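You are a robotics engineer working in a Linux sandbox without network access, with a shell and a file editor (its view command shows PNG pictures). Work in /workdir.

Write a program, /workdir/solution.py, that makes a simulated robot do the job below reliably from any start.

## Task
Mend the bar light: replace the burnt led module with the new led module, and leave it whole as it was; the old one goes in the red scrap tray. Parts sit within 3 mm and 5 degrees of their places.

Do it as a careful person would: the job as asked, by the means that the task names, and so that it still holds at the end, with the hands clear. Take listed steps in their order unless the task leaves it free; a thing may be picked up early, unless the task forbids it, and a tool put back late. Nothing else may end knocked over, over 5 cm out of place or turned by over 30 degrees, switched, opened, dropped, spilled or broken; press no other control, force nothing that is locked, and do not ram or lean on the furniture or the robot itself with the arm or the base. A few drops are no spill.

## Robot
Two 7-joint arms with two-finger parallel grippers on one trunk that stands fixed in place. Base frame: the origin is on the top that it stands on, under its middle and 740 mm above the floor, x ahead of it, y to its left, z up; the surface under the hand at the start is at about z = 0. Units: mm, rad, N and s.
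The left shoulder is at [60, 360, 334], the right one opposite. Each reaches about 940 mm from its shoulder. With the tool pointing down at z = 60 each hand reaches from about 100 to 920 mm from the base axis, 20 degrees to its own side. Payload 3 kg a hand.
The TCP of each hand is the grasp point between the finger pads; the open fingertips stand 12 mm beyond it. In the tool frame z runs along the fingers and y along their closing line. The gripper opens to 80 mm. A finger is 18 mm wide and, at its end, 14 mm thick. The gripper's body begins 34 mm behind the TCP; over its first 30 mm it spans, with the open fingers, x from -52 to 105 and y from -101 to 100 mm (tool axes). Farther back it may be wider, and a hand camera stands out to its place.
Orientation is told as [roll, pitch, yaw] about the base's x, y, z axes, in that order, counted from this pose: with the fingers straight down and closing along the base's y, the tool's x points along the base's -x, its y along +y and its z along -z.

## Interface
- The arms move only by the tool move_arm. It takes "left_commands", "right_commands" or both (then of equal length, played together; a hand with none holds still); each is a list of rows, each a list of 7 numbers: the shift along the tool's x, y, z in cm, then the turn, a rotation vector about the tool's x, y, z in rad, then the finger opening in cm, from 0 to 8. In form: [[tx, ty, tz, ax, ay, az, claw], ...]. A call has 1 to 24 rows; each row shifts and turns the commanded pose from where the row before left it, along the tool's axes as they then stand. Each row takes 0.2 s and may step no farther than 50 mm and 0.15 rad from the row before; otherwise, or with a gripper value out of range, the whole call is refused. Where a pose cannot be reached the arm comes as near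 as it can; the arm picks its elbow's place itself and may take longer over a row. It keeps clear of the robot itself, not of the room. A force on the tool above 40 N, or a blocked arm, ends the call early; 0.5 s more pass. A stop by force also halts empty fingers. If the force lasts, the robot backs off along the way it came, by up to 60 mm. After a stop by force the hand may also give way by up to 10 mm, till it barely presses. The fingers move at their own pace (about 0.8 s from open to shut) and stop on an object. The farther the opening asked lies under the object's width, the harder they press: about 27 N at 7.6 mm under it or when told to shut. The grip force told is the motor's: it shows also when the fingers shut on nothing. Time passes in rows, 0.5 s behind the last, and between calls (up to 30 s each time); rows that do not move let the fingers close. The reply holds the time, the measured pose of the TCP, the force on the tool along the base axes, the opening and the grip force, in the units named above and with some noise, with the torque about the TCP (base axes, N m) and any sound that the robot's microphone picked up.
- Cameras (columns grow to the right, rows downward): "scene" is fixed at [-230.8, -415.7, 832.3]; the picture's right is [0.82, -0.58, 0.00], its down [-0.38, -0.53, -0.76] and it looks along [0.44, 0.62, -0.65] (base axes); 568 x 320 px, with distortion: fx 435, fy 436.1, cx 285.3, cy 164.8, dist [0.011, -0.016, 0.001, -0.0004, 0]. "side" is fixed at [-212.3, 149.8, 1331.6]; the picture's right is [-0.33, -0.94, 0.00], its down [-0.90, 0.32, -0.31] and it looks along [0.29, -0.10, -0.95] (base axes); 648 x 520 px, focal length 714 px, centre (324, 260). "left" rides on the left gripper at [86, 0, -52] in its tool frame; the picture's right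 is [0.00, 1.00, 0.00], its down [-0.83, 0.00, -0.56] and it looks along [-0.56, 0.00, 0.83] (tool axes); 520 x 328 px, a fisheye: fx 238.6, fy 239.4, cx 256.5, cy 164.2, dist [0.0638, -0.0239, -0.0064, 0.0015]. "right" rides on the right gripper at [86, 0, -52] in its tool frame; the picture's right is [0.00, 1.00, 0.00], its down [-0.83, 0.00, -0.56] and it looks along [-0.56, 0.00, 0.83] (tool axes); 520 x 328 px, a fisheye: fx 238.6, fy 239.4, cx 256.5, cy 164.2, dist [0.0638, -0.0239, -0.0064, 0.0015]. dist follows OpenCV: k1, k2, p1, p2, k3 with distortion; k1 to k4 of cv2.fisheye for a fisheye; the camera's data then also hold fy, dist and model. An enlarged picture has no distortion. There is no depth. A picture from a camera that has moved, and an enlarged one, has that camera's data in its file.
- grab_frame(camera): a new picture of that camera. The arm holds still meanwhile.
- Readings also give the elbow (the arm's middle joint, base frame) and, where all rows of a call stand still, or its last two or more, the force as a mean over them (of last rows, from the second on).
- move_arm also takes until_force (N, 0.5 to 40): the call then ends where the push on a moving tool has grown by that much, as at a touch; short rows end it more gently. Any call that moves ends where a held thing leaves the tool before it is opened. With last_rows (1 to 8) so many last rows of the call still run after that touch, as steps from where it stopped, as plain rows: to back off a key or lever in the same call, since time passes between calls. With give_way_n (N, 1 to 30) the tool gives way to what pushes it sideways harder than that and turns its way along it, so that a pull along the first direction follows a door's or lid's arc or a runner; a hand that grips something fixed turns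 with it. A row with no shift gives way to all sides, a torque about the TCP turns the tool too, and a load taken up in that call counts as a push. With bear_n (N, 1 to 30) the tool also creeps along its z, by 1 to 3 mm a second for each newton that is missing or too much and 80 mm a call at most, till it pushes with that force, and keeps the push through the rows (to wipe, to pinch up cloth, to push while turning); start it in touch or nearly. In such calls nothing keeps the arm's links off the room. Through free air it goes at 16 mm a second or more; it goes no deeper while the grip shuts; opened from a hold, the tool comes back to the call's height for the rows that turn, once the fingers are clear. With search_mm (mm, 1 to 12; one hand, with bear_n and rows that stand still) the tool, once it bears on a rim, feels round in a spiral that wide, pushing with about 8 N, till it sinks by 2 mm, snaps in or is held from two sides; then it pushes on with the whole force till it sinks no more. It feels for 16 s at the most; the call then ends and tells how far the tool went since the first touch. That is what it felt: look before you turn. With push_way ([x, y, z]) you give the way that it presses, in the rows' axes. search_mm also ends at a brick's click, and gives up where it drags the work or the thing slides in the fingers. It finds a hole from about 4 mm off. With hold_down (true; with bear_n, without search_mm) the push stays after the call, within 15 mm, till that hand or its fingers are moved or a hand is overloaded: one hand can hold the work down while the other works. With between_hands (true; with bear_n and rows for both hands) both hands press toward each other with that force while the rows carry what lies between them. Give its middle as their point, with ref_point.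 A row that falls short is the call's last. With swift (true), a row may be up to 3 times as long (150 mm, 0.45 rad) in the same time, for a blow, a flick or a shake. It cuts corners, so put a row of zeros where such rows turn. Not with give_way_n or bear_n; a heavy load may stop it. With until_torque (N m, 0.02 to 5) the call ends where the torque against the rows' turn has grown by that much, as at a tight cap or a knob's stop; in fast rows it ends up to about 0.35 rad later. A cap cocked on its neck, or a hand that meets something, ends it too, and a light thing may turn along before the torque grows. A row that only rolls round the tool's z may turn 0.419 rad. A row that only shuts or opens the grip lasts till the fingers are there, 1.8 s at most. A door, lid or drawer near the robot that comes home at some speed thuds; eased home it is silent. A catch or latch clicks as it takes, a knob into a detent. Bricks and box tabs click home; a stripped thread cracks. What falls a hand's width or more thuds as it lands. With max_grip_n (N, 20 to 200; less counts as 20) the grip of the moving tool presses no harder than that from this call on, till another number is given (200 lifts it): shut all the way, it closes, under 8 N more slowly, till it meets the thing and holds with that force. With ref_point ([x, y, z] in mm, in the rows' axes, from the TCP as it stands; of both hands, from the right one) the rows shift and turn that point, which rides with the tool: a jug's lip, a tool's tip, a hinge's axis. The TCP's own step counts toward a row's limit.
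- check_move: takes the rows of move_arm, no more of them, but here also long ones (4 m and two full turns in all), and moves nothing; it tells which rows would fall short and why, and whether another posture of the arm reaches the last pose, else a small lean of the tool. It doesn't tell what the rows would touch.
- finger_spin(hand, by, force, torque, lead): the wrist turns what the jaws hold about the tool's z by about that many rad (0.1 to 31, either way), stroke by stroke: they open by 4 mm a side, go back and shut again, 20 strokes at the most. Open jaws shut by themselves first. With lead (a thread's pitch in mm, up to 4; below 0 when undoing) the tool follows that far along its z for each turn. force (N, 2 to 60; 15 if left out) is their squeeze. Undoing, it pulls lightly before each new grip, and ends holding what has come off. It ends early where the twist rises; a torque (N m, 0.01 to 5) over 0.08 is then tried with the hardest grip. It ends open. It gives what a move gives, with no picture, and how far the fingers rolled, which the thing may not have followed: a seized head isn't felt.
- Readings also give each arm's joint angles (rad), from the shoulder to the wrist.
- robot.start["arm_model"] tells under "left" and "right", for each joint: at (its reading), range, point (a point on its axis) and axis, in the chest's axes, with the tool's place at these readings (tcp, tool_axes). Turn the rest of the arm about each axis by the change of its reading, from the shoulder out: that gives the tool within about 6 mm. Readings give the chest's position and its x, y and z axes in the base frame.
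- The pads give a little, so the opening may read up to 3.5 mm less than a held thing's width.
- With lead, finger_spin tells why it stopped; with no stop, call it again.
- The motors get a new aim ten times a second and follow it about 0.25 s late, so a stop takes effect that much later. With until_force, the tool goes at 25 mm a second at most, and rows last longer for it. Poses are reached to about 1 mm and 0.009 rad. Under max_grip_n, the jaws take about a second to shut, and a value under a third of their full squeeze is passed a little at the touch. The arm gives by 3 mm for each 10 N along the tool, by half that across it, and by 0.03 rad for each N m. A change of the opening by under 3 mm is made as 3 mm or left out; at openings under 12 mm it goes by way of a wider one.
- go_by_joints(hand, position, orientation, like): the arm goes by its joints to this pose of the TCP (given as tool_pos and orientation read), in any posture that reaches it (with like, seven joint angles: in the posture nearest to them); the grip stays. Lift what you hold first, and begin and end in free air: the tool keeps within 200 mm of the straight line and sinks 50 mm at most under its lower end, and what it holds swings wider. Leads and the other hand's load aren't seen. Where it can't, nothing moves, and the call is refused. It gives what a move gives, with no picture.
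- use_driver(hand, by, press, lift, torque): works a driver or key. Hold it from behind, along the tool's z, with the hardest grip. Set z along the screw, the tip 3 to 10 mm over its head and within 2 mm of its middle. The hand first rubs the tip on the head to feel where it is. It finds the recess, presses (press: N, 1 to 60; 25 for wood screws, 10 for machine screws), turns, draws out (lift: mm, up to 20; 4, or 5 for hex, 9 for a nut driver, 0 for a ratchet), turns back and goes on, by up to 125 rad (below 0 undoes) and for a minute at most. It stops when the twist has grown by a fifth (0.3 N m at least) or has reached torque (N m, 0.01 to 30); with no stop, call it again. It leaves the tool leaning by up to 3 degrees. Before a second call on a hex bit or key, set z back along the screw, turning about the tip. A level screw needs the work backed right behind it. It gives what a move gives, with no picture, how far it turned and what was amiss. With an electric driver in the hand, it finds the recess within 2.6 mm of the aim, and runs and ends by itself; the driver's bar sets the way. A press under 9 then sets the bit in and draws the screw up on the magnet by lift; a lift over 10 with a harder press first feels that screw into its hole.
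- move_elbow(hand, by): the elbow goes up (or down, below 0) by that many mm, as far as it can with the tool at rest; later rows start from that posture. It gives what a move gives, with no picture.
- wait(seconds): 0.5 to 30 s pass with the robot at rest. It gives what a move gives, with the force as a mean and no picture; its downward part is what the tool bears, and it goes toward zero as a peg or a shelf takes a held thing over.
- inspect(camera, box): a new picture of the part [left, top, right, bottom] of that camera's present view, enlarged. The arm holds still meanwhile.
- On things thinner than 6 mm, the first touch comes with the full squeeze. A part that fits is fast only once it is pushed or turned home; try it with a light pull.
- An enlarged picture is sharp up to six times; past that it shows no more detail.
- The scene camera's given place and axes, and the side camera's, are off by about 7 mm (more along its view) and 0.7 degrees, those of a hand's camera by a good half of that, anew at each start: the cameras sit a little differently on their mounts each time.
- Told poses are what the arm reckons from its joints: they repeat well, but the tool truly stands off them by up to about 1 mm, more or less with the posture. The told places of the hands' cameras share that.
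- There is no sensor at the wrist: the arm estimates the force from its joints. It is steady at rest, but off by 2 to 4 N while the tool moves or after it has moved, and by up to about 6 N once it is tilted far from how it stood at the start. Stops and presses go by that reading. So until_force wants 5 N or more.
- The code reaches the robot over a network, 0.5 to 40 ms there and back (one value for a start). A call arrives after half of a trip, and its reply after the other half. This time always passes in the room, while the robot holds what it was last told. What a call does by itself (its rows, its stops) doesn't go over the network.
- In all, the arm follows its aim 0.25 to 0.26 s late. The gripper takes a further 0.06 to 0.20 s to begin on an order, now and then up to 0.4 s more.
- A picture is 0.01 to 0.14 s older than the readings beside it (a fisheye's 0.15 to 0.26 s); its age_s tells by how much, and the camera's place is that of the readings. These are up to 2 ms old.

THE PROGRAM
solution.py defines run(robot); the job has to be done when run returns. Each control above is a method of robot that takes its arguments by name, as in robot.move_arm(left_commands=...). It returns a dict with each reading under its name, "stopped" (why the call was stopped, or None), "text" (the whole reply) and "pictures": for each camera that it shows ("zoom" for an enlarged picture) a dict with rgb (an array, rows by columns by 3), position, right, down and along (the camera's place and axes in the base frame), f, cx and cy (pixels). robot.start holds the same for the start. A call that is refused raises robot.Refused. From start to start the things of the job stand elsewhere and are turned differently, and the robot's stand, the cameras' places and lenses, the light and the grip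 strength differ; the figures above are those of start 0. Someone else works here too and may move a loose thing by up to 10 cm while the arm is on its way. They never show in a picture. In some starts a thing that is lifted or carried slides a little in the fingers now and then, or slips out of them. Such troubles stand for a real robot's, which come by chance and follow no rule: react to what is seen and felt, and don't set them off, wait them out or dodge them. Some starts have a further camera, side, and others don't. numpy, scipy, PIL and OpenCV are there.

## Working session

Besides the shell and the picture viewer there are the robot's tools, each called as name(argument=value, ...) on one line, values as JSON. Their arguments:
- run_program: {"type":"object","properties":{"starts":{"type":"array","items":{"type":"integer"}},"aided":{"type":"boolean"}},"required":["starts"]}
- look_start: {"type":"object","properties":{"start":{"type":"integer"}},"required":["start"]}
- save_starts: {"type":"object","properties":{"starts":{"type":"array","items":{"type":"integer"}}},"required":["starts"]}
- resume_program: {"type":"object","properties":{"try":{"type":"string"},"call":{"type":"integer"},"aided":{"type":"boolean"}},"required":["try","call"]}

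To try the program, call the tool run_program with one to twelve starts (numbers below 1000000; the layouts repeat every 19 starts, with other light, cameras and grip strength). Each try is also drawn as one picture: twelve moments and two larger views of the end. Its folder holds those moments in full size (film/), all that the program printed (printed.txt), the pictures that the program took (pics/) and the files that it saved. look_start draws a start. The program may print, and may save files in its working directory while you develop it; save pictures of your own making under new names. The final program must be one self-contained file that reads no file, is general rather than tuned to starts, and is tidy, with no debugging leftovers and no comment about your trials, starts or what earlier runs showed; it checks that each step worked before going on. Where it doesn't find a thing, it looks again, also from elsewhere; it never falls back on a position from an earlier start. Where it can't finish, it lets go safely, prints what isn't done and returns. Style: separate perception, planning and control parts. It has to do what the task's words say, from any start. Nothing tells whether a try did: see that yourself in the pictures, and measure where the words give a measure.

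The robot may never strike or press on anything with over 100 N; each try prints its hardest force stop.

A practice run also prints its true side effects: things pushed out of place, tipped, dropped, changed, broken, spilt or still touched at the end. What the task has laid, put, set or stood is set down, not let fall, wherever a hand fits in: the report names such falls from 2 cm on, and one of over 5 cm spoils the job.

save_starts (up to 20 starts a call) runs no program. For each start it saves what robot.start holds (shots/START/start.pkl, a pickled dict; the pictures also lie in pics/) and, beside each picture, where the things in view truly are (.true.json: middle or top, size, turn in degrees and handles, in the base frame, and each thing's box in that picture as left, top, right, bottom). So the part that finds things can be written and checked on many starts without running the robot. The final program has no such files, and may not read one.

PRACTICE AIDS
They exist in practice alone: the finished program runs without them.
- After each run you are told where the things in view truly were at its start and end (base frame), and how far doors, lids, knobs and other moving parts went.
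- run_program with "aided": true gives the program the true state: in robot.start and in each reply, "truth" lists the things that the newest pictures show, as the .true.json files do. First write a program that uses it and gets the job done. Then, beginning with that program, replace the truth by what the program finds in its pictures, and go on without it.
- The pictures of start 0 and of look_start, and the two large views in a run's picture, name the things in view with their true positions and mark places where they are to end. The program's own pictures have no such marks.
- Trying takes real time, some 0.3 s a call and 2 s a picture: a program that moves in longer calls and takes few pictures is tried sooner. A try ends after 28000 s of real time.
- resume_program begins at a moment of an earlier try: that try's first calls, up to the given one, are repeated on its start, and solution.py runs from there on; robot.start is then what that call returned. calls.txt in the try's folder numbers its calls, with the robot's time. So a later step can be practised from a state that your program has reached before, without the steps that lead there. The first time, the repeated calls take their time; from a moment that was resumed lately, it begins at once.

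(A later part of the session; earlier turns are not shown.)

```bash
cd /workdir && head -c 1500 runs/039_start77/printed.txt; echo; cat lg.sh; grep -n "tug" runs/039_start76/log.txt | cut -c1-420
```

```text
#47 pick left end clip g0/0.0/0.0; aside
#68 pick right end clip g0/0.0/0.0; aside
#95 pick left cover g-18/0.0/0.0; aside
#123 pick left burnt module g-12/0.0/0.0; scrap
#145 pick right new module g0/3.1/-0.12; aside*
TUG new module want [-32.  56.] yaw -149
Setback: the new module was not where it had been
#183 pick left new module g-8/1.6/0.0; Setback: the new module was not where it had been
#192 pick left new module g-8/1.6/-0.12; aside*
#212 pick left new module g0/0.0/0.0; Setback: the fingers did not get hold of the new module
#220 hunt new module
#228 pick left new module g0/3.1/0.0; Setback: the fingers did not get hold of the new module
#234 hunt new module
#242 pick left new module g-12/0.0/0.0; Setback: the fingers did not get hold of the new module
#248 hunt new module
#256 pick left new module g-12/3.1/0.0; Setback: the fingers did not get hold of the new module
#262 hunt new module
#270 pick left new module g0/0.0/-0.12; Setback: the fingers did not get hold of the new module
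#276 hunt new module
#284 pick left new module g0/3.1/-0.12; Setback: the fingers did not get hold of the new module
#290 hunt new module
#298 pick left new module g0/0.0/0.0; Setback: the fingers did not get hold of the new module
#304 hunt new module
#313 pick left new module g0/3.1/0.0; Setback: the fingers did not get hold of the new module
#319 hunt new module
#327 pick left new module g12/0.0/0.0; Setback: the fingers did not get hold of the new module
#333 hunt new module
#341 pick
#!/bin/bash
# lg.sh run from to : compact log
awk -v a=$2 -v b=$3 '{ if ($1 ~ /^[0-9]+$/) n=$1; if (n>=a && n<=b) print }' runs/$1/log.txt | sed -E 's/move_arm //; s/ pos=None.*//; s/t=[0-9.]+ //; s/\.0([],])/\1/g; s/\.0 / /g; s/, /,/g; s/stopped in row/row/; s/the commanded pose is now.*//' | cut -c1-${W:-230}
243:173 t=234.3 move_arm right tug/set_claw pos=[299.8, -760.6, 400.2] o=[0.0, 0.0, -0.799] F=[-0.8, 1.0, 0.9] open=0.2 j=[0.0, -0.5, -0.9, 2.2, -0.4, 1.3, 0.1]   
244:175 t=239.8 move_arm right tug/go/follow pos=[214.0, -50.7, 178.5] o=[0.005, 0.002, 2.489] F=[-1.5, 0.3, 0.3] open=0.2 j=[1.4, -0.3, -0.4, 2.9, -0.2, 0.6, -1.2]   
245:176 t=240.5 move_arm right tug/go/follow pos=[201.3, -30.4, 164.5] o=[-0.002, 0.002, 2.623] F=[-0.7, -0.1, 0.4] open=0.2 j=[1.5, -0.3, -0.4, 2.8, -0.2, 0.5, -1.3]   
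247:177 t=242.2 move_arm right tug/go/follow pos=[149.2, -0.8, 64.6] o=[0.0, 0.002, 2.618] F=[-0.2, -0.9, 0.3] open=0.2 j=[1.6, 0.2, -0.2, 2.8, 0.2, 0.2, -1.4]   
249:178 t=242.2 grab_frame right tug/look pos=None o=None F=None open=None j=[]   
251:179 t=245.2 move_arm right tug/lower pos=[149.8, -0.4, 41.8] o=[0.0, 0.002, 2.618] F=[-1.2, 1.3, 0.4] open=0.2 j=[1.6, 0.3, -0.2, 2.8, 0.3, 0.1, -1.5]   
252:180 t=247.7 move_arm right tug/wipe pos=[140.9, 16.0, 40.3] o=[0.0, 0.002, 2.618] F=[-0.1, 0.9, 0.4] open=0.2 j=[1.6, 0.3, -0.2, 2.7, 0.3, 0.1, -1.5] stopped in row 11 (right hand): the arm was blocked (hand on something outside); the commanded pose is now the measured one  
253:181 t=249.2 move_arm right tug/follow pos=[140.7, 15.6, 65.1] o=[0.0, 0.002, 2.618] F=[-1.6, 0.5, 0.3] open=0.2 j=[1.6, 0.2, -0.2, 2.8, 0.2, 0.2, -1.4]   
300:214 t=289.1 move_arm right tug/set_claw pos=[299.7, -759.8, 400.7] o=[-0.001, 0.002, -0.799] F=[-0.2, 1.7, -1.8] open=41.3 j=[0.1, -0.6, -1.0, 2.2, -0.5, 1.3, 0.2]   
301:216 t=294.4 move_arm right tug/go/follow pos=[314.0, -251.7, 299.2] o=[0.006, 0.005, 2.527] F=[-0.2, 0.9, 0.5] open=0.0 j=[1.1, -1.1, -0.7, 2.9, -0.6, 1.3, -1.6]   
302:217 t=296.8 move_arm right tug/go/follow pos=[273.8, -100.2, 112.8] o=[0.003, -0.304, -2.618] F=[-1.0, 1.5, -0.8] open=0.0 j=[2.3, -0.5, -1.6, 2.7, -0.6, 0.8, -2.4]   
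304:218 t=298.5 move_arm right tug/go/follow pos=[221.3, -129.7, 52.8] o=[0.003, -0.3, -2.62] F=[1.2, 0.3, 1.1] open=0.0 j=[2.6, -0.4, -1.9, 2.8, -0.7, 0.6, -2.3]   
306:219 t=298.5 grab_frame right tug/look pos=None o=None F=None open=None j=[]   
308:220 t=301.5 move_arm right tug/lower pos=[222.0, -129.4, 29.9] o=[0.003, -0.3, -2.62] F=[0.6, 0.5, -0.2] open=0.0 j=[2.6, -0.6, -2.1, 2.8, -1.0, 0.7, -2.1]   
309:221 t=303.5 move_arm right tug/wipe pos=[217.2, -131.3, 29.4] o=[0.004, -0.295, -2.621] F=[0.4, 0.6, 3.9] open=0.0 j=[2.6, -0.6, -2.1, 2.8, -1.0, 0.6, -2.1] stopped in row 8 (right hand): the force on the tool passed its limit at 40 N (the readings are from after the stop); the commanded pose is now the measured one  
310:222 t=305.0 move_arm right tug/follow pos=[217.5, -131.4, 54.1] o=[0.004, -0.297, -2.622] F=[1.2, 1.4, 0.0] open=0.0 j=[2.5, -0.6, -1.9, 2.8, -0.9, 0.7, -2.1]   
371:267 t=358.5 move_arm left tug/engage/park/withdraw/go/follow pos=[299.8, 760.5, 399.7] o=[0.004, 0.001, 0.801] F=[2.1, 0.6, 0.6] open=59.8 j=[0.0, -0.5, -0.9, 2.2, -0.4, 1.3, 0.1]   
373:268 t=359.4 move_arm right tug/set_claw pos=[300.3, -760.2, 399.8] o=[-0.002, 0.004, -0.798] F=[0.1, 1.7, -0.9] open=0.0 j=[0.3, -0.7, -1.0, 2.2, -0.6, 1.4, 0.2]   
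374:270 t=364.8 move_arm right tug/go/follow pos=[368.8, 139.8, 168.3] o=[-0.005, -0.004, -0.002] F=[0.2, 0.8, -0.2] open=0.0 j=[1.0, 0.3, 0.0, 2.1, -0.0, 0.7, 1.0]   
375:271 t=365.5 move_arm right tug/go/follow pos=[352.3, 159.4, 149.6] o=[-0.001, -0.006, -0.002] F=[-1.0, 0.3, -1.2] open=0.0 j=[1.0, 0.4, 0.0, 2.0, -0.0, 0.7, 1.1]   
377:272 t=367.2 move_arm right tug/go/follow pos=[302.6, 215.9, 51.0] o=[0.0, 0.003, 0.005] F=[-1.1, 0.9, 0.0] open=0.0 j=[1.2, 0.7, 0.0, 1.9, -0.0, 0.6, 1.2]   
379:273 t=367.2 grab_frame right tug/look pos=None o=None F=None open=None j=[]   
381:274 t=370.2 move_arm right tug/lower pos=[303.6, 216.3, 29.0] o=[0.0, 0.003, 0.005] F=[-0.2, 2.1, 0.2] open=0.0 j=[1.2, 0.7, 0.0, 1.9, -0.0, 0.5, 1.2]   
382:275 t=373.3 move_arm right tug/wipe pos=[304.2, 256.7, 27.2] o=[0.002, 0.0, 0.003] F=[-2.1, -0.3, 6.8] open=0.0 j=[1.2, 0.8, 0.0, 1.7, -0.0, 0.6, 1.2]   
383:276 t=374.9 move_arm right tug/follow pos=[303.4, 255.3, 47.2] o=[0.0, 0.002, 0.003] F=[-1.4, 2.0, -1.2] open=0.0 j=[1.2, 0.7, 0.0, 1.7, -0.0, 0.7, 1.2]   
```

View /workdir/runs/039_start77/film.png

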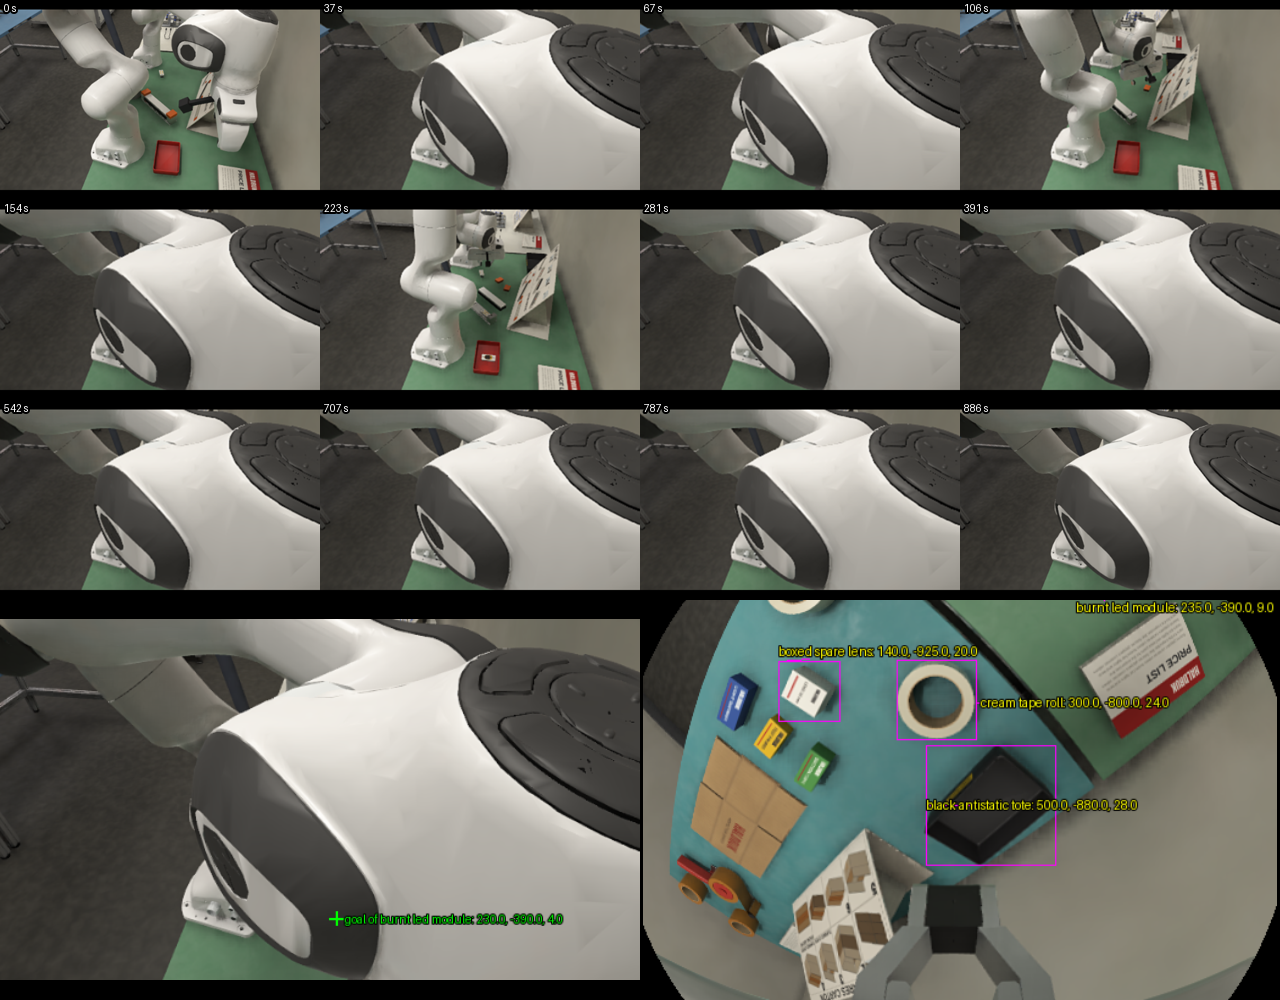

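```bash
cd /workdir && W=300 ./lg.sh 039_start77 160 228 | sed -E 's/; (glare|opal|end clip|red scrap|burnt)[^;]*//g' | grep -v trim
```

```text
160 right pick/grip/close/set_claw pos=[142.5,204.4,26.7] o=[0,-0.12,1.827] F=[-1.2,0.8,0.9] open=25 j=[1.4,0.6,0.1,2.2,0.1,0.3,-0.5]   
161 right pick/follow pos=[142.3,204.1,40.7] o=[0,-0.12,1.827] F=[0.3,0.2,-1] open=25 j=[1.4,0.6,0.1,2.2,0.1,0.3,-0.5]   
162 right pick/follow pos=[141.9,204.5,52.4] o=[0,-0.12,1.827] F=[0.5,-0.5,-1.4] open=25 j=[1.4,0.5,0.1,2.2,0.1,0.3,-0.5]   
163 grab_frame right pick/look
      bar light [158,-108,26] -45 0; led modul [116,-66,21] -45 0; led modul [142,205,43] -75 0; led modul [201,-150,21] -45 0; module re [143,205,6] 15 0
== place ['right','aside*']
165 right place/approach/views/go/follow pos=[352.6,300.4,40.4] o=[0,-0.108,0.529] F=[-0.1,0.1,-0.2] open=25 j=[1.4,0.9,-0.3,1.5,0.3,0.7,0.5]   
166 grab_frame right place/approach/views/look
      bar light [158,-108,26] -45 0; led modul [116,-66,21] -45 0; led modul [353,300,31] -150 1; led modul [201,-150,21] -45 0
168 right place/set_down/go/follow pos=[353.5,300.6,40.5] o=[0,-0.108,0.529] F=[-0.5,0.2,-0.9] open=25 j=[1.4,0.9,-0.3,1.5,0.3,0.7,0.5]   
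169 right place/set_down/lower pos=[353.8,301.4,16] o=[0,-0.108,0.529] F=[0.8,0.5,-0.3] open=25 j=[1.4,1,-0.3,1.5,0.3,0.6,0.5]   
170 right place/release/set_claw pos=[354,301.3,16] o=[0,-0.108,0.529] F=[0.8,0.5,-0.2] open=42 j=[1.4,1,-0.3,1.5,0.3,0.6,0.5]   
171 right place/back_off/follow pos=[353.7,300.9,40.9] o=[0,-0.108,0.529] F=[-0.3,1.2,-1.7] open=42 j=[1.4,0.9,-0.3,1.5,0.3,0.7,0.5]   
172 grab_frame right place/confirm/look
      bar light [158,-108,26] -45 0; led modul [116,-66,21] -45 0; led modul [354,301,5] -150 0; led modul [201,-150,21] -45 0
174 right park/withdraw/go/follow pos=[274.8,-535.2,423.2] o=[0.005,-0.023,-0.56] F=[1.6,1.3,-1.4] open=42 j=[0.6,-1.4,-0.7,2.5,-0.7,1.9,0.8]   
175 right park/withdraw/go/follow pos=[261.5,-681.2,483.3] o=[0.004,0,-0.756] F=[1,1.7,0.1] open=42 j=[0.6,-1.3,-0.8,2.1,-0.8,2,0.6]   
176 right park/withdraw/go/follow pos=[300,-759.4,399.5] o=[0.002,0,-0.803] F=[0.4,1.4,0.8] open=42 j=[0.7,-1.3,-1,2.1,-1.1,1.9,0.6]   
177 go_by_joints right park/take_posture pos=[300.5,-759.4,399.6] o=[-0.001,-0.002,-0.801] F=[1.7,1,1.6] open=42 j=[0,-0.5,-0.9,2.2,-0.4,1.3,0.1]   
178 right tug/set_claw pos=[300.3,-759.5,399.4] o=[-0.001,-0.002,-0.801] F=[1.7,1,1.6] open=0 j=[0,-0.5,-0.9,2.2,-0.4,1.3,0.1]   
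180 right tug/go/follow pos=[367.3,170.6,179.7] o=[0.002,0.003,1.222] F=[1.4,-0.4,0.5] open=0 j=[1,0.4,0,2,-0,0.8,-0.2]   
181 right tug/go/follow pos=[366.6,232.2,149.9] o=[0.002,0,1.305] F=[0.3,-0.9,1.4] open=0 j=[1,0.6,0.1,1.7,-0,0.8,-0.2]   
182 right tug/go/follow pos=[352.9,299.2,46.3] o=[0.002,-0.002,1.305] F=[1.2,-0.5,1] open=0 j=[1.1,0.9,0.1,1.4,-0.1,0.8,-0.1]   
183 grab_frame right tug/look
      bar light [158,-108,26] -45 0; led modul [116,-66,21] -45 0; led modul [349,208,5] -146 0; led modul [201,-150,21] -45 0
== pick ['left','new module','g-8/1.6/0.0']
185 right pick/grip/engage/park/withdraw/go/follow pos=[310.3,-541.1,383.3] o=[0.007,0,-0.361] F=[1,1.6,-1.2] open=0 j=[0.1,-1,-0.6,2.6,-0.5,1.4,0.2]   
186 right pick/grip/engage/park/withdraw/go/follow pos=[303.4,-687.6,435.4] o=[0.002,0.001,-0.656] F=[1.1,1.3,0.3] open=0 j=[0.1,-0.7,-0.8,2.3,-0.5,1.5,0.2]   
187 right pick/grip/engage/park/withdraw/go/follow pos=[299.5,-760.1,400.8] o=[-0.003,0,-0.798] F=[1.2,-0.4,2.2] open=0 j=[0.1,-0.6,-1,2.2,-0.5,1.3,0.2]   
188 left pick/grip/set_claw pos=[300.3,759.5,399.8] o=[0.002,0.003,0.801] F=[1.5,-1.6,-1.2] open=72.4 j=[0,-0.5,-0.9,2.2,-0.4,1.3,0.1]   
190 left pick/grip/go/follow pos=[370,209.7,170.4] o=[0.004,0.005,-0.962] F=[1,0.5,0.1] open=72.4 j=[0.8,-0.3,-0.4,2.9,-0.3,0.6,-0.3]   
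191 left pick/grip/go/follow pos=[344.9,225.8,38.7] o=[-0.002,-0.004,-0.96] F=[0.3,-0.5,-0.7] open=72.4 j=[0.7,0.2,-0.1,2.9,0.6,0,-1]   
192 grab_frame left pick/grip/look
      bar light [158,-108,26] -45 0; led modul [116,-66,21] -45 0; led modul [349,208,5] -146 0; module re [143,205,6] 15 0
== pick ['left','new module','g-8/1.6/-0.12']
194 left pick/grip/go/follow pos=[344.5,214.8,39.1] o=[-0.004,-0.121,-0.979] F=[-0.6,-0.9,0.5] open=72.4 j=[-0,0.3,0.7,2.9,1.1,-0.2,-1.5]   
195 grab_frame left pick/grip/look
      bar light [158,-108,26] -45 0; led modul [116,-66,21] -45 0; led modul [349,208,5] -146 0; led modul [201,-150,21] -45 0
196 left pick/grip/follow pos=[344.2,214.9,35.9] o=[-0.004,-0.121,-0.979] F=[-1.2,-1,0.4] open=72.4 j=[-0,0.3,0.7,2.9,1.1,-0.2,-1.5]   
197 left pick/grip/lower pos=[344.8,214,14.6] o=[0.004,-0.122,-0.979] F=[-0.7,-1.4,-0.8] open=72.4 j=[-0.1,0.5,0.7,2.8,1,-0.3,-1.4]   
198 left pick/grip/close/set_claw pos=[345,215,14.5] o=[0.004,-0.122,-0.979] F=[0.1,-0.4,-1.3] open=55.4 j=[-0.1,0.5,0.7,2.8,1,-0.3,-1.4]   
199 left pick/grip/close/set_claw pos=[345,214.9,14.5] o=[0.004,-0.122,-0.979] F=[0,-0.5,-1.6] open=55 j=[-0.1,0.5,0.7,2.8,1,-0.3,-1.4]   
200 left pick/follow pos=[344.3,215.1,28.3] o=[0.002,-0.122,-0.977] F=[0.4,0.4,0] open=55 j=[-0.1,0.4,0.7,2.9,1.1,-0.2,-1.4]   
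201 left pick/follow pos=[344.8,214.4,40] o=[0.003,-0.122,-0.977] F=[0.9,-0.5,-0.2] open=55 j=[-0,0.3,0.7,2.9,1.1,-0.2,-1.4]   
202 grab_frame left pick/look
      bar light [158,-108,26] -45 0; led modul [116,-66,21] -45 0; led modul [349,207,30] -146 0; led modul [201,-150,21] -45 0
== place ['left','aside*']
203 move_elbow left place/approach/views/go/lift_elbow pos=[344.8,214.6,40] o=[0.003,-0.122,-0.977] F=[0.9,-0.4,-0.1] open=55 j=[-0,0.3,0.6,2.9,0.7,-0.2,-1.1]   OUT OF REACH
205 left place/approach/views/go/follow pos=[383.5,415.2,40.4] o=[-0.002,-0.131,-0.785] F=[-1.7,0,0] open=55 j=[-0.7,0.2,0.6,2.9,0.3,-0.1,-1.3]   
206 grab_frame left place/approach/views/look
      bar light [158,-108,26] -45 0; led modul [389,409,31] -135 1; led modul [201,-150,21] -45 0
208 left place/set_down/go/follow pos=[383.7,414.2,40.3] o=[0,-0.143,-0.786] F=[-2,-0.3,-0.1] open=55 j=[-0.8,0.3,0.6,2.9,0.3,-0.1,-1.3]   
209 left place/set_down/lower pos=[383.7,414.3,15.6] o=[0,-0.143,-0.786] F=[0.7,-0.3,0.3] open=55 j=[-0.7,0.4,0.5,2.9,0.3,-0.2,-1.3]   
210 left place/release/set_claw pos=[383.7,414.2,15.5] o=[0,-0.143,-0.786] F=[0.8,-0.3,0.6] open=72 j=[-0.7,0.4,0.5,2.9,0.3,-0.2,-1.3]   
211 left place/back_off/follow pos=[383.5,414.3,40] o=[0,-0.143,-0.786] F=[-0.6,0.9,0] open=72 j=[-0.8,0.3,0.6,2.9,0.3,-0.1,-1.3]   
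212 grab_frame left place/confirm/look
      bar light [158,-108,26] -45 0; led modul [390,409,5] -135 0; led modul [201,-150,21] -45 0
== pick ['left','new module','g0/0.0/0.0']
213 left pick/grip/set_claw pos=[383.5,414.1,41] o=[0,-0.143,-0.786] F=[-0.7,0.8,0.7] open=42 j=[-0.8,0.3,0.6,2.9,0.3,-0.1,-1.3]   
214 move_elbow left pick/grip/go/lift_elbow pos=[383.5,414.1,41.1] o=[0,-0.143,-0.786] F=[-0.7,0.9,0.7] open=42 j=[-0.8,0.3,0.6,2.9,0.3,-0.1,-1.3]   OUT OF REACH
216 left pick/grip/go/follow pos=[389.5,410.2,38.6] o=[0.002,0.002,-2.365] F=[-0.9,0.5,-0.5] open=42 j=[-0.4,0.2,0.1,2.9,-0.5,0.1,-2.2]   
217 grab_frame left pick/grip/look
      bar light [158,-108,26] -45 0; led modul [390,409,5] -135 0
218 left pick/grip/follow pos=[390.3,409.3,34.9] o=[0.002,0.002,-2.365] F=[-1,-0.4,-0.5] open=42 j=[-0.4,0.2,0.1,2.9,-0.5,0,-2.1]   
219 left pick/grip/lower pos=[390.2,408.6,20.6] o=[0.009,0.002,-2.356] F=[-0.2,-0.2,1.9] open=42 j=[-0.3,0.3,0,2.8,-0.5,-0,-2.1] row 11 (left hand): the force on the tool changed by as much as was asked; the commanded pose now lies on the row's line,as far along as the tool got  
220 left pick/grip/back_off/follow pos=[389.8,409.5,45] o=[0.002,0,-2.356] F=[0.6,-1.3,-0.1] open=42 j=[-0.5,0.2,0.2,2.9,-0.5,0.1,-2.2]   
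== hunt ['new module']
222 left hunt/rise/go/follow pos=[390.4,409.2,109.2] o=[0.004,0.002,-2.356] F=[1.4,0.3,-0.6] open=42 j=[-0.7,-0.1,0.6,2.9,0.2,0.3,-2.7]   
224 left hunt/go/follow pos=[422.8,442.7,170.1] o=[0.002,0,-2.356] F=[0.8,0,1] open=42 j=[-0.7,-0.2,0.5,2.8,0.2,0.6,-2.7]   
225 grab_frame left hunt/look
      bar light [158,-108,26] -45 0; led modul [390,409,5] -135 0; module re [143,205,6] 15 0
227 left hunt/tell_height/go/follow pos=[391,429.7,129.9] o=[0,0.003,-1.309] F=[0,1.2,0.1] open=42 j=[-0.8,-0.2,0.6,2.9,0.3,0.4,-1.7]   
228 grab_frame left hunt/tell_height/look
      bar light [158,-108,26] -45 0; led modul [390,409,5] -135 0; module re [143,205,6] 15 0
== pick ['left','new module','g0/3.1/0.0']
```

```bash
cd /workdir && sed -n 1,300p src/b_vision.py
```

```text
# ======================================================================
# Perception
# ======================================================================
# Each thing is sketched as a few prisms of one colour.  It is found by
# matching their footprints in a plan view, then measured by fitting their
# outlines to the edges in the pictures.

CELL = 3.0
MAP_X, MAP_Y = np.arange(-60, 570, CELL), np.arange(-600, 601, CELL)
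EDGE_SPACING = 3.0
LENS_ANGLES = np.linspace(0, 1.3, 131)
LENS_RADIUS = 1.12          # the fisheye's picture is black beyond it
MAT_HUE = np.array([-0.30, -0.19])      # log red and log blue over green, against white
ROUNDING = 0.25             # by how much softened edges draw an outline in
VAGUE = 1.5                 # a measure with more doubt than this is not relied on
FEWEST_TO_KNOW = 30         # outline points by which a thing is known again in a new place
LONGEST_SLIDE = 15.0        # of a part in the fingers
PAD_THICKNESS = 9.5
PAD_TIP = 9.4
LED_RADIUS = 3.35
LED_PLACES = [(x, y) for x in (-11.0, 0.0, 11.0) for y in (-6.0, 6.0)]

# How far off an edge is looked for, in one round after the other.
REACHES = (6, 3, 1.5)
WIDE_REACHES = (12, 6, 3, 1.5)

# How far each of x, y, z, yaw, pitch and roll may be off what is believed.
ON_LEVEL = np.array([10, 10, 0, 0.1, 0, 0])
ANY_HEIGHT = np.array([10, 10, 8, 0.1, 0, 0])
IN_FINGERS = np.array([3, 0.5, 3, 0.005, 0.03, 0.005])
MOUNT_PLAY = np.array([3.5, 3.5, 7, 0.007, 0.007, 0.007])


def ramp(values, low, high):
    return np.clip((values - low) / (high - low), 0, 1)


@dataclass
class Patch:
    """A prism of one colour: the corners of its top, counter-clockwise, and how far it reaches down."""
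    colour: str
    corners: np.ndarray
    depth: float = 0.0
    weight: float = 1.0
    runs_on: bool = False       # beyond its last side, so that no edge is to be seen there

    def moved(self, pose, weight=1.0):
        return Patch(self.colour, apply(pose, self.corners), self.depth, weight)

    def outline(self, eye):
        """Points on the edge that the eye sees against the background, and the edge's direction at each."""
        points, directions = [], []
        sides = np.roll(self.corners, -1, axis=0) - self.corners
        for start, side in zip(self.corners, sides[:-1] if self.runs_on else sides):
            length = np.linalg.norm(side)
            count = max(1, round(length / EDGE_SPACING))
            facing = (eye - start)[:2] @ (side[1], -side[0]) > 0
            points.append(start - (0, 0, self.depth * facing) + np.outer((np.arange(count) + 0.5) / count, side))
            directions.append(np.tile(side / length, (count, 1)))
        return np.vstack(points), np.vstack(directions)


def box_patch(colour, length, width, top, depth=0.0, x=0.0, rounding=ROUNDING):
    corners = np.array([(-1, -1), (1, -1), (1, 1), (-1, 1)]) * (length / 2 - rounding, width / 2 - rounding) + (x, 0)
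    return Patch(colour, np.c_[corners, [top - rounding] * 4], max(0.0, depth - 2 * rounding))


def led_patches():
    angles = np.arange(8) * math.pi / 4
    ring = np.c_[np.cos(angles), np.sin(angles)] * LED_RADIUS / math.cos(math.pi / 8)
    return [Patch("yellow", np.c_[ring + place, [MODULE.height] * 8]) for place in LED_PLACES]


def pad_patches(opening):
    """The corner of each finger's black pad that faces the camera, in the tool's frame."""
    outer = opening / 2 + PAD_THICKNESS
    corner = np.array([(9, outer, -5), (9, outer, PAD_TIP), (9, outer - 9, PAD_TIP)])
    return [Patch("black", (corner * (1, side, 1))[::side], weight=3.0, runs_on=True) for side in (1, -1)]


def solid(pose, length, width, height, swell=-1.0):
    """A box that blocks the view: (the pose that takes the base frame to its own, lowest corner, highest corner)."""
    half = np.array([length / 2, width / 2, 0.0])
    return inverse(pose), -half - swell, half + (0, 0, height) + swell


def hand_solids(tool, opening):
    into, gap = inverse(tool), opening / 2
    solids = [(into, np.array([-60, -110, -80]), np.array([28, 110, -31]))]
    for side in (1, -1):
        for low, high in (((-11, gap - 1, -8), (11, gap + 16, 12)), ((-11, gap + 6, -40), (11, gap + 32, -4))):
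            corners = np.array([low, high]) * (1, side, 1)
            solids.append((into, corners.min(axis=0), corners.max(axis=0)))
    return solids


def hidden_by(solids, eye, points):
    """Tells for each point whether one of the solids is in the eye's way."""
    hidden = np.zeros(len(points), bool)
    for into, low, high in solids:
        origin = apply(into, eye)
        with np.errstate(divide="ignore", invalid="ignore"):
            rate = 1 / (apply(into, points) - origin)
            a, b = (low - origin) * rate, (high - origin) * rate
        hidden |= np.maximum(np.minimum(a, b).max(axis=1), 0) < np.minimum(np.maximum(a, b).min(axis=1), 1)
    return hidden


class Camera:
    """A hand camera: how it sits off its told place, and its colour cast."""

    def __init__(self):
        self.mount = np.eye(4)
        self.cast = np.zeros(2)
        self.calibrated = False

    @property
    def slack(self):
        """By how many pixels a right outline may miss its edge."""
        return 1.5 if self.calibrated else 4.0


class View:
    """One picture of a hand camera, split into the colours of the job."""

    def __init__(self, picture, camera, tool, opening):
        self.camera, self.tool, self.opening = camera, tool, opening
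        self.told = np.eye(4)
        self.told[:3] = np.column_stack([picture[key] for key in ("right", "down", "along", "position")])
        self.focal = np.array([picture["f"], picture.get("fy", picture["f"])])
        self.centre = np.array([picture["cx"], picture["cy"]])
        self.spread = LENS_ANGLES * np.polyval([*picture["dist"][::-1], 1.0], LENS_ANGLES ** 2)
        self.rgb = cv2.GaussianBlur(np.asarray(picture["rgb"], np.float32), (0, 0), 0.7)
        self.colours = self._split()
        self.hand = hand_solids(tool, opening)
        self.load = []

    def _split(self):
        logs = np.log(self.rgb + 6)
        hue = logs[..., ::2] - logs[..., 1:2]
        on_mat = (abs(hue - self.camera.cast - MAT_HUE) < 0.16).all(axis=-1)
        if on_mat.mean() > 0.05:
            self.camera.cast = np.median(hue[on_mat], axis=0) - MAT_HUE
        red, blue = np.moveaxis((hue - self.camera.cast).astype(np.float32), -1, 0)
        light = self.rgb[..., 1] / np.median(self.rgb[..., 1])
        strength, tint = np.hypot(red, blue), np.degrees(np.arctan2(-blue, red))

        def tinted(first, last, least):
            return ramp(-abs(2 * tint - first - last), first - last - 8, first - last + 8) * ramp(strength, least, least + 0.2)

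        off_mat = 1 - ramp(-red, 0.09, 0.19) * ramp(-blue, -0.02, 0.06) * ramp(light, 0.2, 0.3)
        return {"solid": off_mat, "grey": off_mat * ramp(-strength, -0.5, -0.38),
                "black": ramp(-light, -0.62, -0.47),
                "white": ramp(-strength, -0.22, -0.12) * ramp(light, 0.45, 0.65),
                "red": tinted(-20, 17, 0.22), "orange": tinted(17, 64, 0.22), "yellow": tinted(62, 110, 0.12)}

    @property
    def pose(self):
        return self.told @ self.camera.mount

    def project(self, points):
        local = apply(inverse(self.pose), points)
        radius = np.maximum(np.hypot(local[:, 0], local[:, 1]), 1e-9)
        spread = np.interp(np.arctan2(radius, local[:, 2]), LENS_ANGLES, self.spread)
        return self.centre + self.focal * local[:, :2] * (spread / radius)[:, None]

    def rays(self, pixels):
        """The lines of sight through these pixels, in the camera's frame."""
        flat = (pixels - self.centre) / self.focal
        spread = np.maximum(np.hypot(*flat.T), 1e-9)
        angle = np.interp(spread, self.spread, LENS_ANGLES)
        return np.c_[flat * (np.sin(angle) / spread)[:, None], np.cos(angle)]

    def shows(self, points, solids):
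        """Where the points are in the picture, and which of them are in plain view."""
        pixels = self.project(points)
        shown = ((np.hypot(*((pixels - self.centre) / self.focal).T) < LENS_RADIUS)
                 & (pixels > 3).all(axis=1) & (pixels < np.array(self.rgb.shape[1::-1]) - 4).all(axis=1))
        shown[shown] = ~hidden_by(solids, self.pose[:3, 3], points[shown])
        return pixels, shown

    @staticmethod
    def sample(image, pixels):
        return cv2.remap(image, pixels.astype(np.float32), None, cv2.INTER_LINEAR, borderMode=cv2.BORDER_REPLICATE)

    def plan(self, colour, z, solids):
        """A map of the plane at that height: 1 where it shows the colour, -1 where not, nan where it is unseen."""
        grid = np.stack(np.broadcast_arrays(MAP_X[:, None], MAP_Y, z), axis=-1)
        pixels, shown = self.shows(grid.reshape(-1, 3), self.hand + self.load + solids)
        share = self.sample(self.colours[colour], pixels.reshape(*grid.shape[:2], 2))
        return np.where(shown.reshape(share.shape), 2 * share - 1, np.nan)

    def edges_near(self, colour, pixels, normals, reach):
        """How far along each normal the colour ends (nan: not within reach), and whether it shows inside."""
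        limit = math.ceil(reach.max()) + 2
        steps = np.arange(-limit, limit + 0.1, 0.5)
        line = pixels[:, None] + normals[:, None] * steps[:, None]
        rgb, share = self.sample(self.rgb, line), self.sample(self.colours[colour], line)
        slope = np.linalg.norm(rgb[:, 5:-3] - rgb[:, 3:-5], axis=-1)
        steps = steps[4:-4]
        ending = np.maximum(0, share[:, :-8] - share[:, 8:] - 0.4)
        score = slope * ending * (1 - 0.5 * (steps / reach[:, None]) ** 2) * (abs(steps) <= reach[:, None])
        peak = slope * (abs(steps - steps[score.argmax(axis=1), None]) <= 1.5)
        peak = np.maximum(0, peak - 0.6 * peak.max(axis=1, keepdims=True))
        offsets = (peak * steps).sum(axis=1) / np.maximum(peak.sum(axis=1), 1e-9)
        inside = share[:, 2 * limit - int(2 * self.camera.slack) - 2:2 * limit - 1].max(axis=1) > 0.4
        return np.where(score.max(axis=1) > 0.5, offsets, np.nan), inside


@dataclass
class Matches:
    """Outline points of one colour in one view, and the edges that were found for them."""
    view: View
    colour: str
    points: np.ndarray
    directions: np.ndarray
    weights: np.ndarray
    rays: np.ndarray        # to the edges; nan where none was found
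    inside: np.ndarray      # whether the colour shows within the outline

    def misses(self, pose, mount):
        """By how many pixels each edge lies off the line through its point."""
        local = inverse(self.view.told @ mount) @ pose
        normals = np.cross(apply(local, self.points), self.directions @ local[:3, :3].T)
        return self.view.focal[0] * (normals * self.rays).sum(axis=1) / np.linalg.norm(normals, axis=1)


def match_outline(view, patches, pose, solids, reach):
    """Looks for the patches' outlines up to reach mm off where the pose puts them."""
    eye = view.pose[:3, 3]
    for colour in sorted({patch.colour for patch in patches}):
        own = [patch for patch in patches if patch.colour == colour]
        outlines = [patch.outline(apply(inverse(pose), eye)) for patch in own]
        points, directions = (np.vstack(column) for column in zip(*outlines))
        weights = np.concatenate([[patch.weight] * len(outline[0]) for patch, outline in zip(own, outlines)])
        pixels, shown = view.shows(apply(pose, points), solids)
        if shown.any():
            points, pixels = points[shown], pixels[shown]
            along = view.project(apply(pose, points + 0.5 * directions[shown])) - pixels
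            normals = along[:, ::-1] * (-1, 1) / np.maximum(np.hypot(*along.T), 1e-9)[:, None]
            span = np.clip(reach * view.focal[0] / np.linalg.norm(apply(pose, points) - eye, axis=1),
                           view.camera.slack + 1, 30)
            offsets, inside = view.edges_near(colour, pixels, normals, span)
            yield Matches(view, colour, points, directions[shown], weights[shown],
                          view.rays(pixels + normals * offsets[:, None]), inside)


@dataclass
class Fit:
    pose: np.ndarray
    doubt: np.ndarray       # what is left of the play in x, y, z, yaw, pitch and roll
    points: int             # outline points in view
    hits: int               # those that lie on an edge
    wrong: float            # the share of points that lack their colour, for the worst colour

    @property
    def support(self):
        return self.hits / max(1, self.points)

    @property
    def sound(self):
        return self.hits >= 12 and self.support > 0.4 and self.wrong < 0.25

    @property
    def sure(self):
        return self.sound and self.support > 0.55 and self.doubt[:2].max() < VAGUE

    def held_to(self, pose):
        """The same fit, but left at the given pose along an axis that the views tell little about."""
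        back = apply(inverse(self.pose), pose[:3, 3])[:2] * (self.doubt[:2] >= VAGUE)
        return replace(self, pose=self.pose @ frame_at(*back))


def fit_outline(views, patches, guess, play, solids_at, reaches=REACHES, camera=None):
    """Moves the sketch from the guess onto the edges in the views; given a camera, finds its mount too."""
    play = np.concatenate([play, MOUNT_PLAY * (camera is not None)])
    free = play > 0

    def unpack(values):
        step = np.zeros(12)
        step[free] = values * play[free]
        return guess @ frame_at(*step[:6]), frame_at(*step[6:])

    def misses(values):
        pose, mount = unpack(values)
        return ([m.misses(pose, mount if camera else m.view.camera.mount) for m in matches]
                + [m.misses(m.view.tool, mount) for m in pads])

    def errors(values):
        return np.concatenate([values] + [np.nan_to_num(miss) * m.weights for m, miss in zip(matches + pads, misses(values))])

    values = np.zeros(free.sum())
    for reach in (*reaches, reaches[-1]):
        pose = unpack(values)[0]
        matches = [m for view in views for m in match_outline(view, patches, pose, solids_at(view, pose), reach)]
        pads = [m for view in views if camera and reach <= 3
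                for m in match_outline(view, pad_patches(view.opening), view.tool, [], reach)]
        solution = least_squares(errors, values, loss="cauchy", f_scale=max(1.0, reach / 1.5), xtol=1e-3, ftol=1e-4)
```

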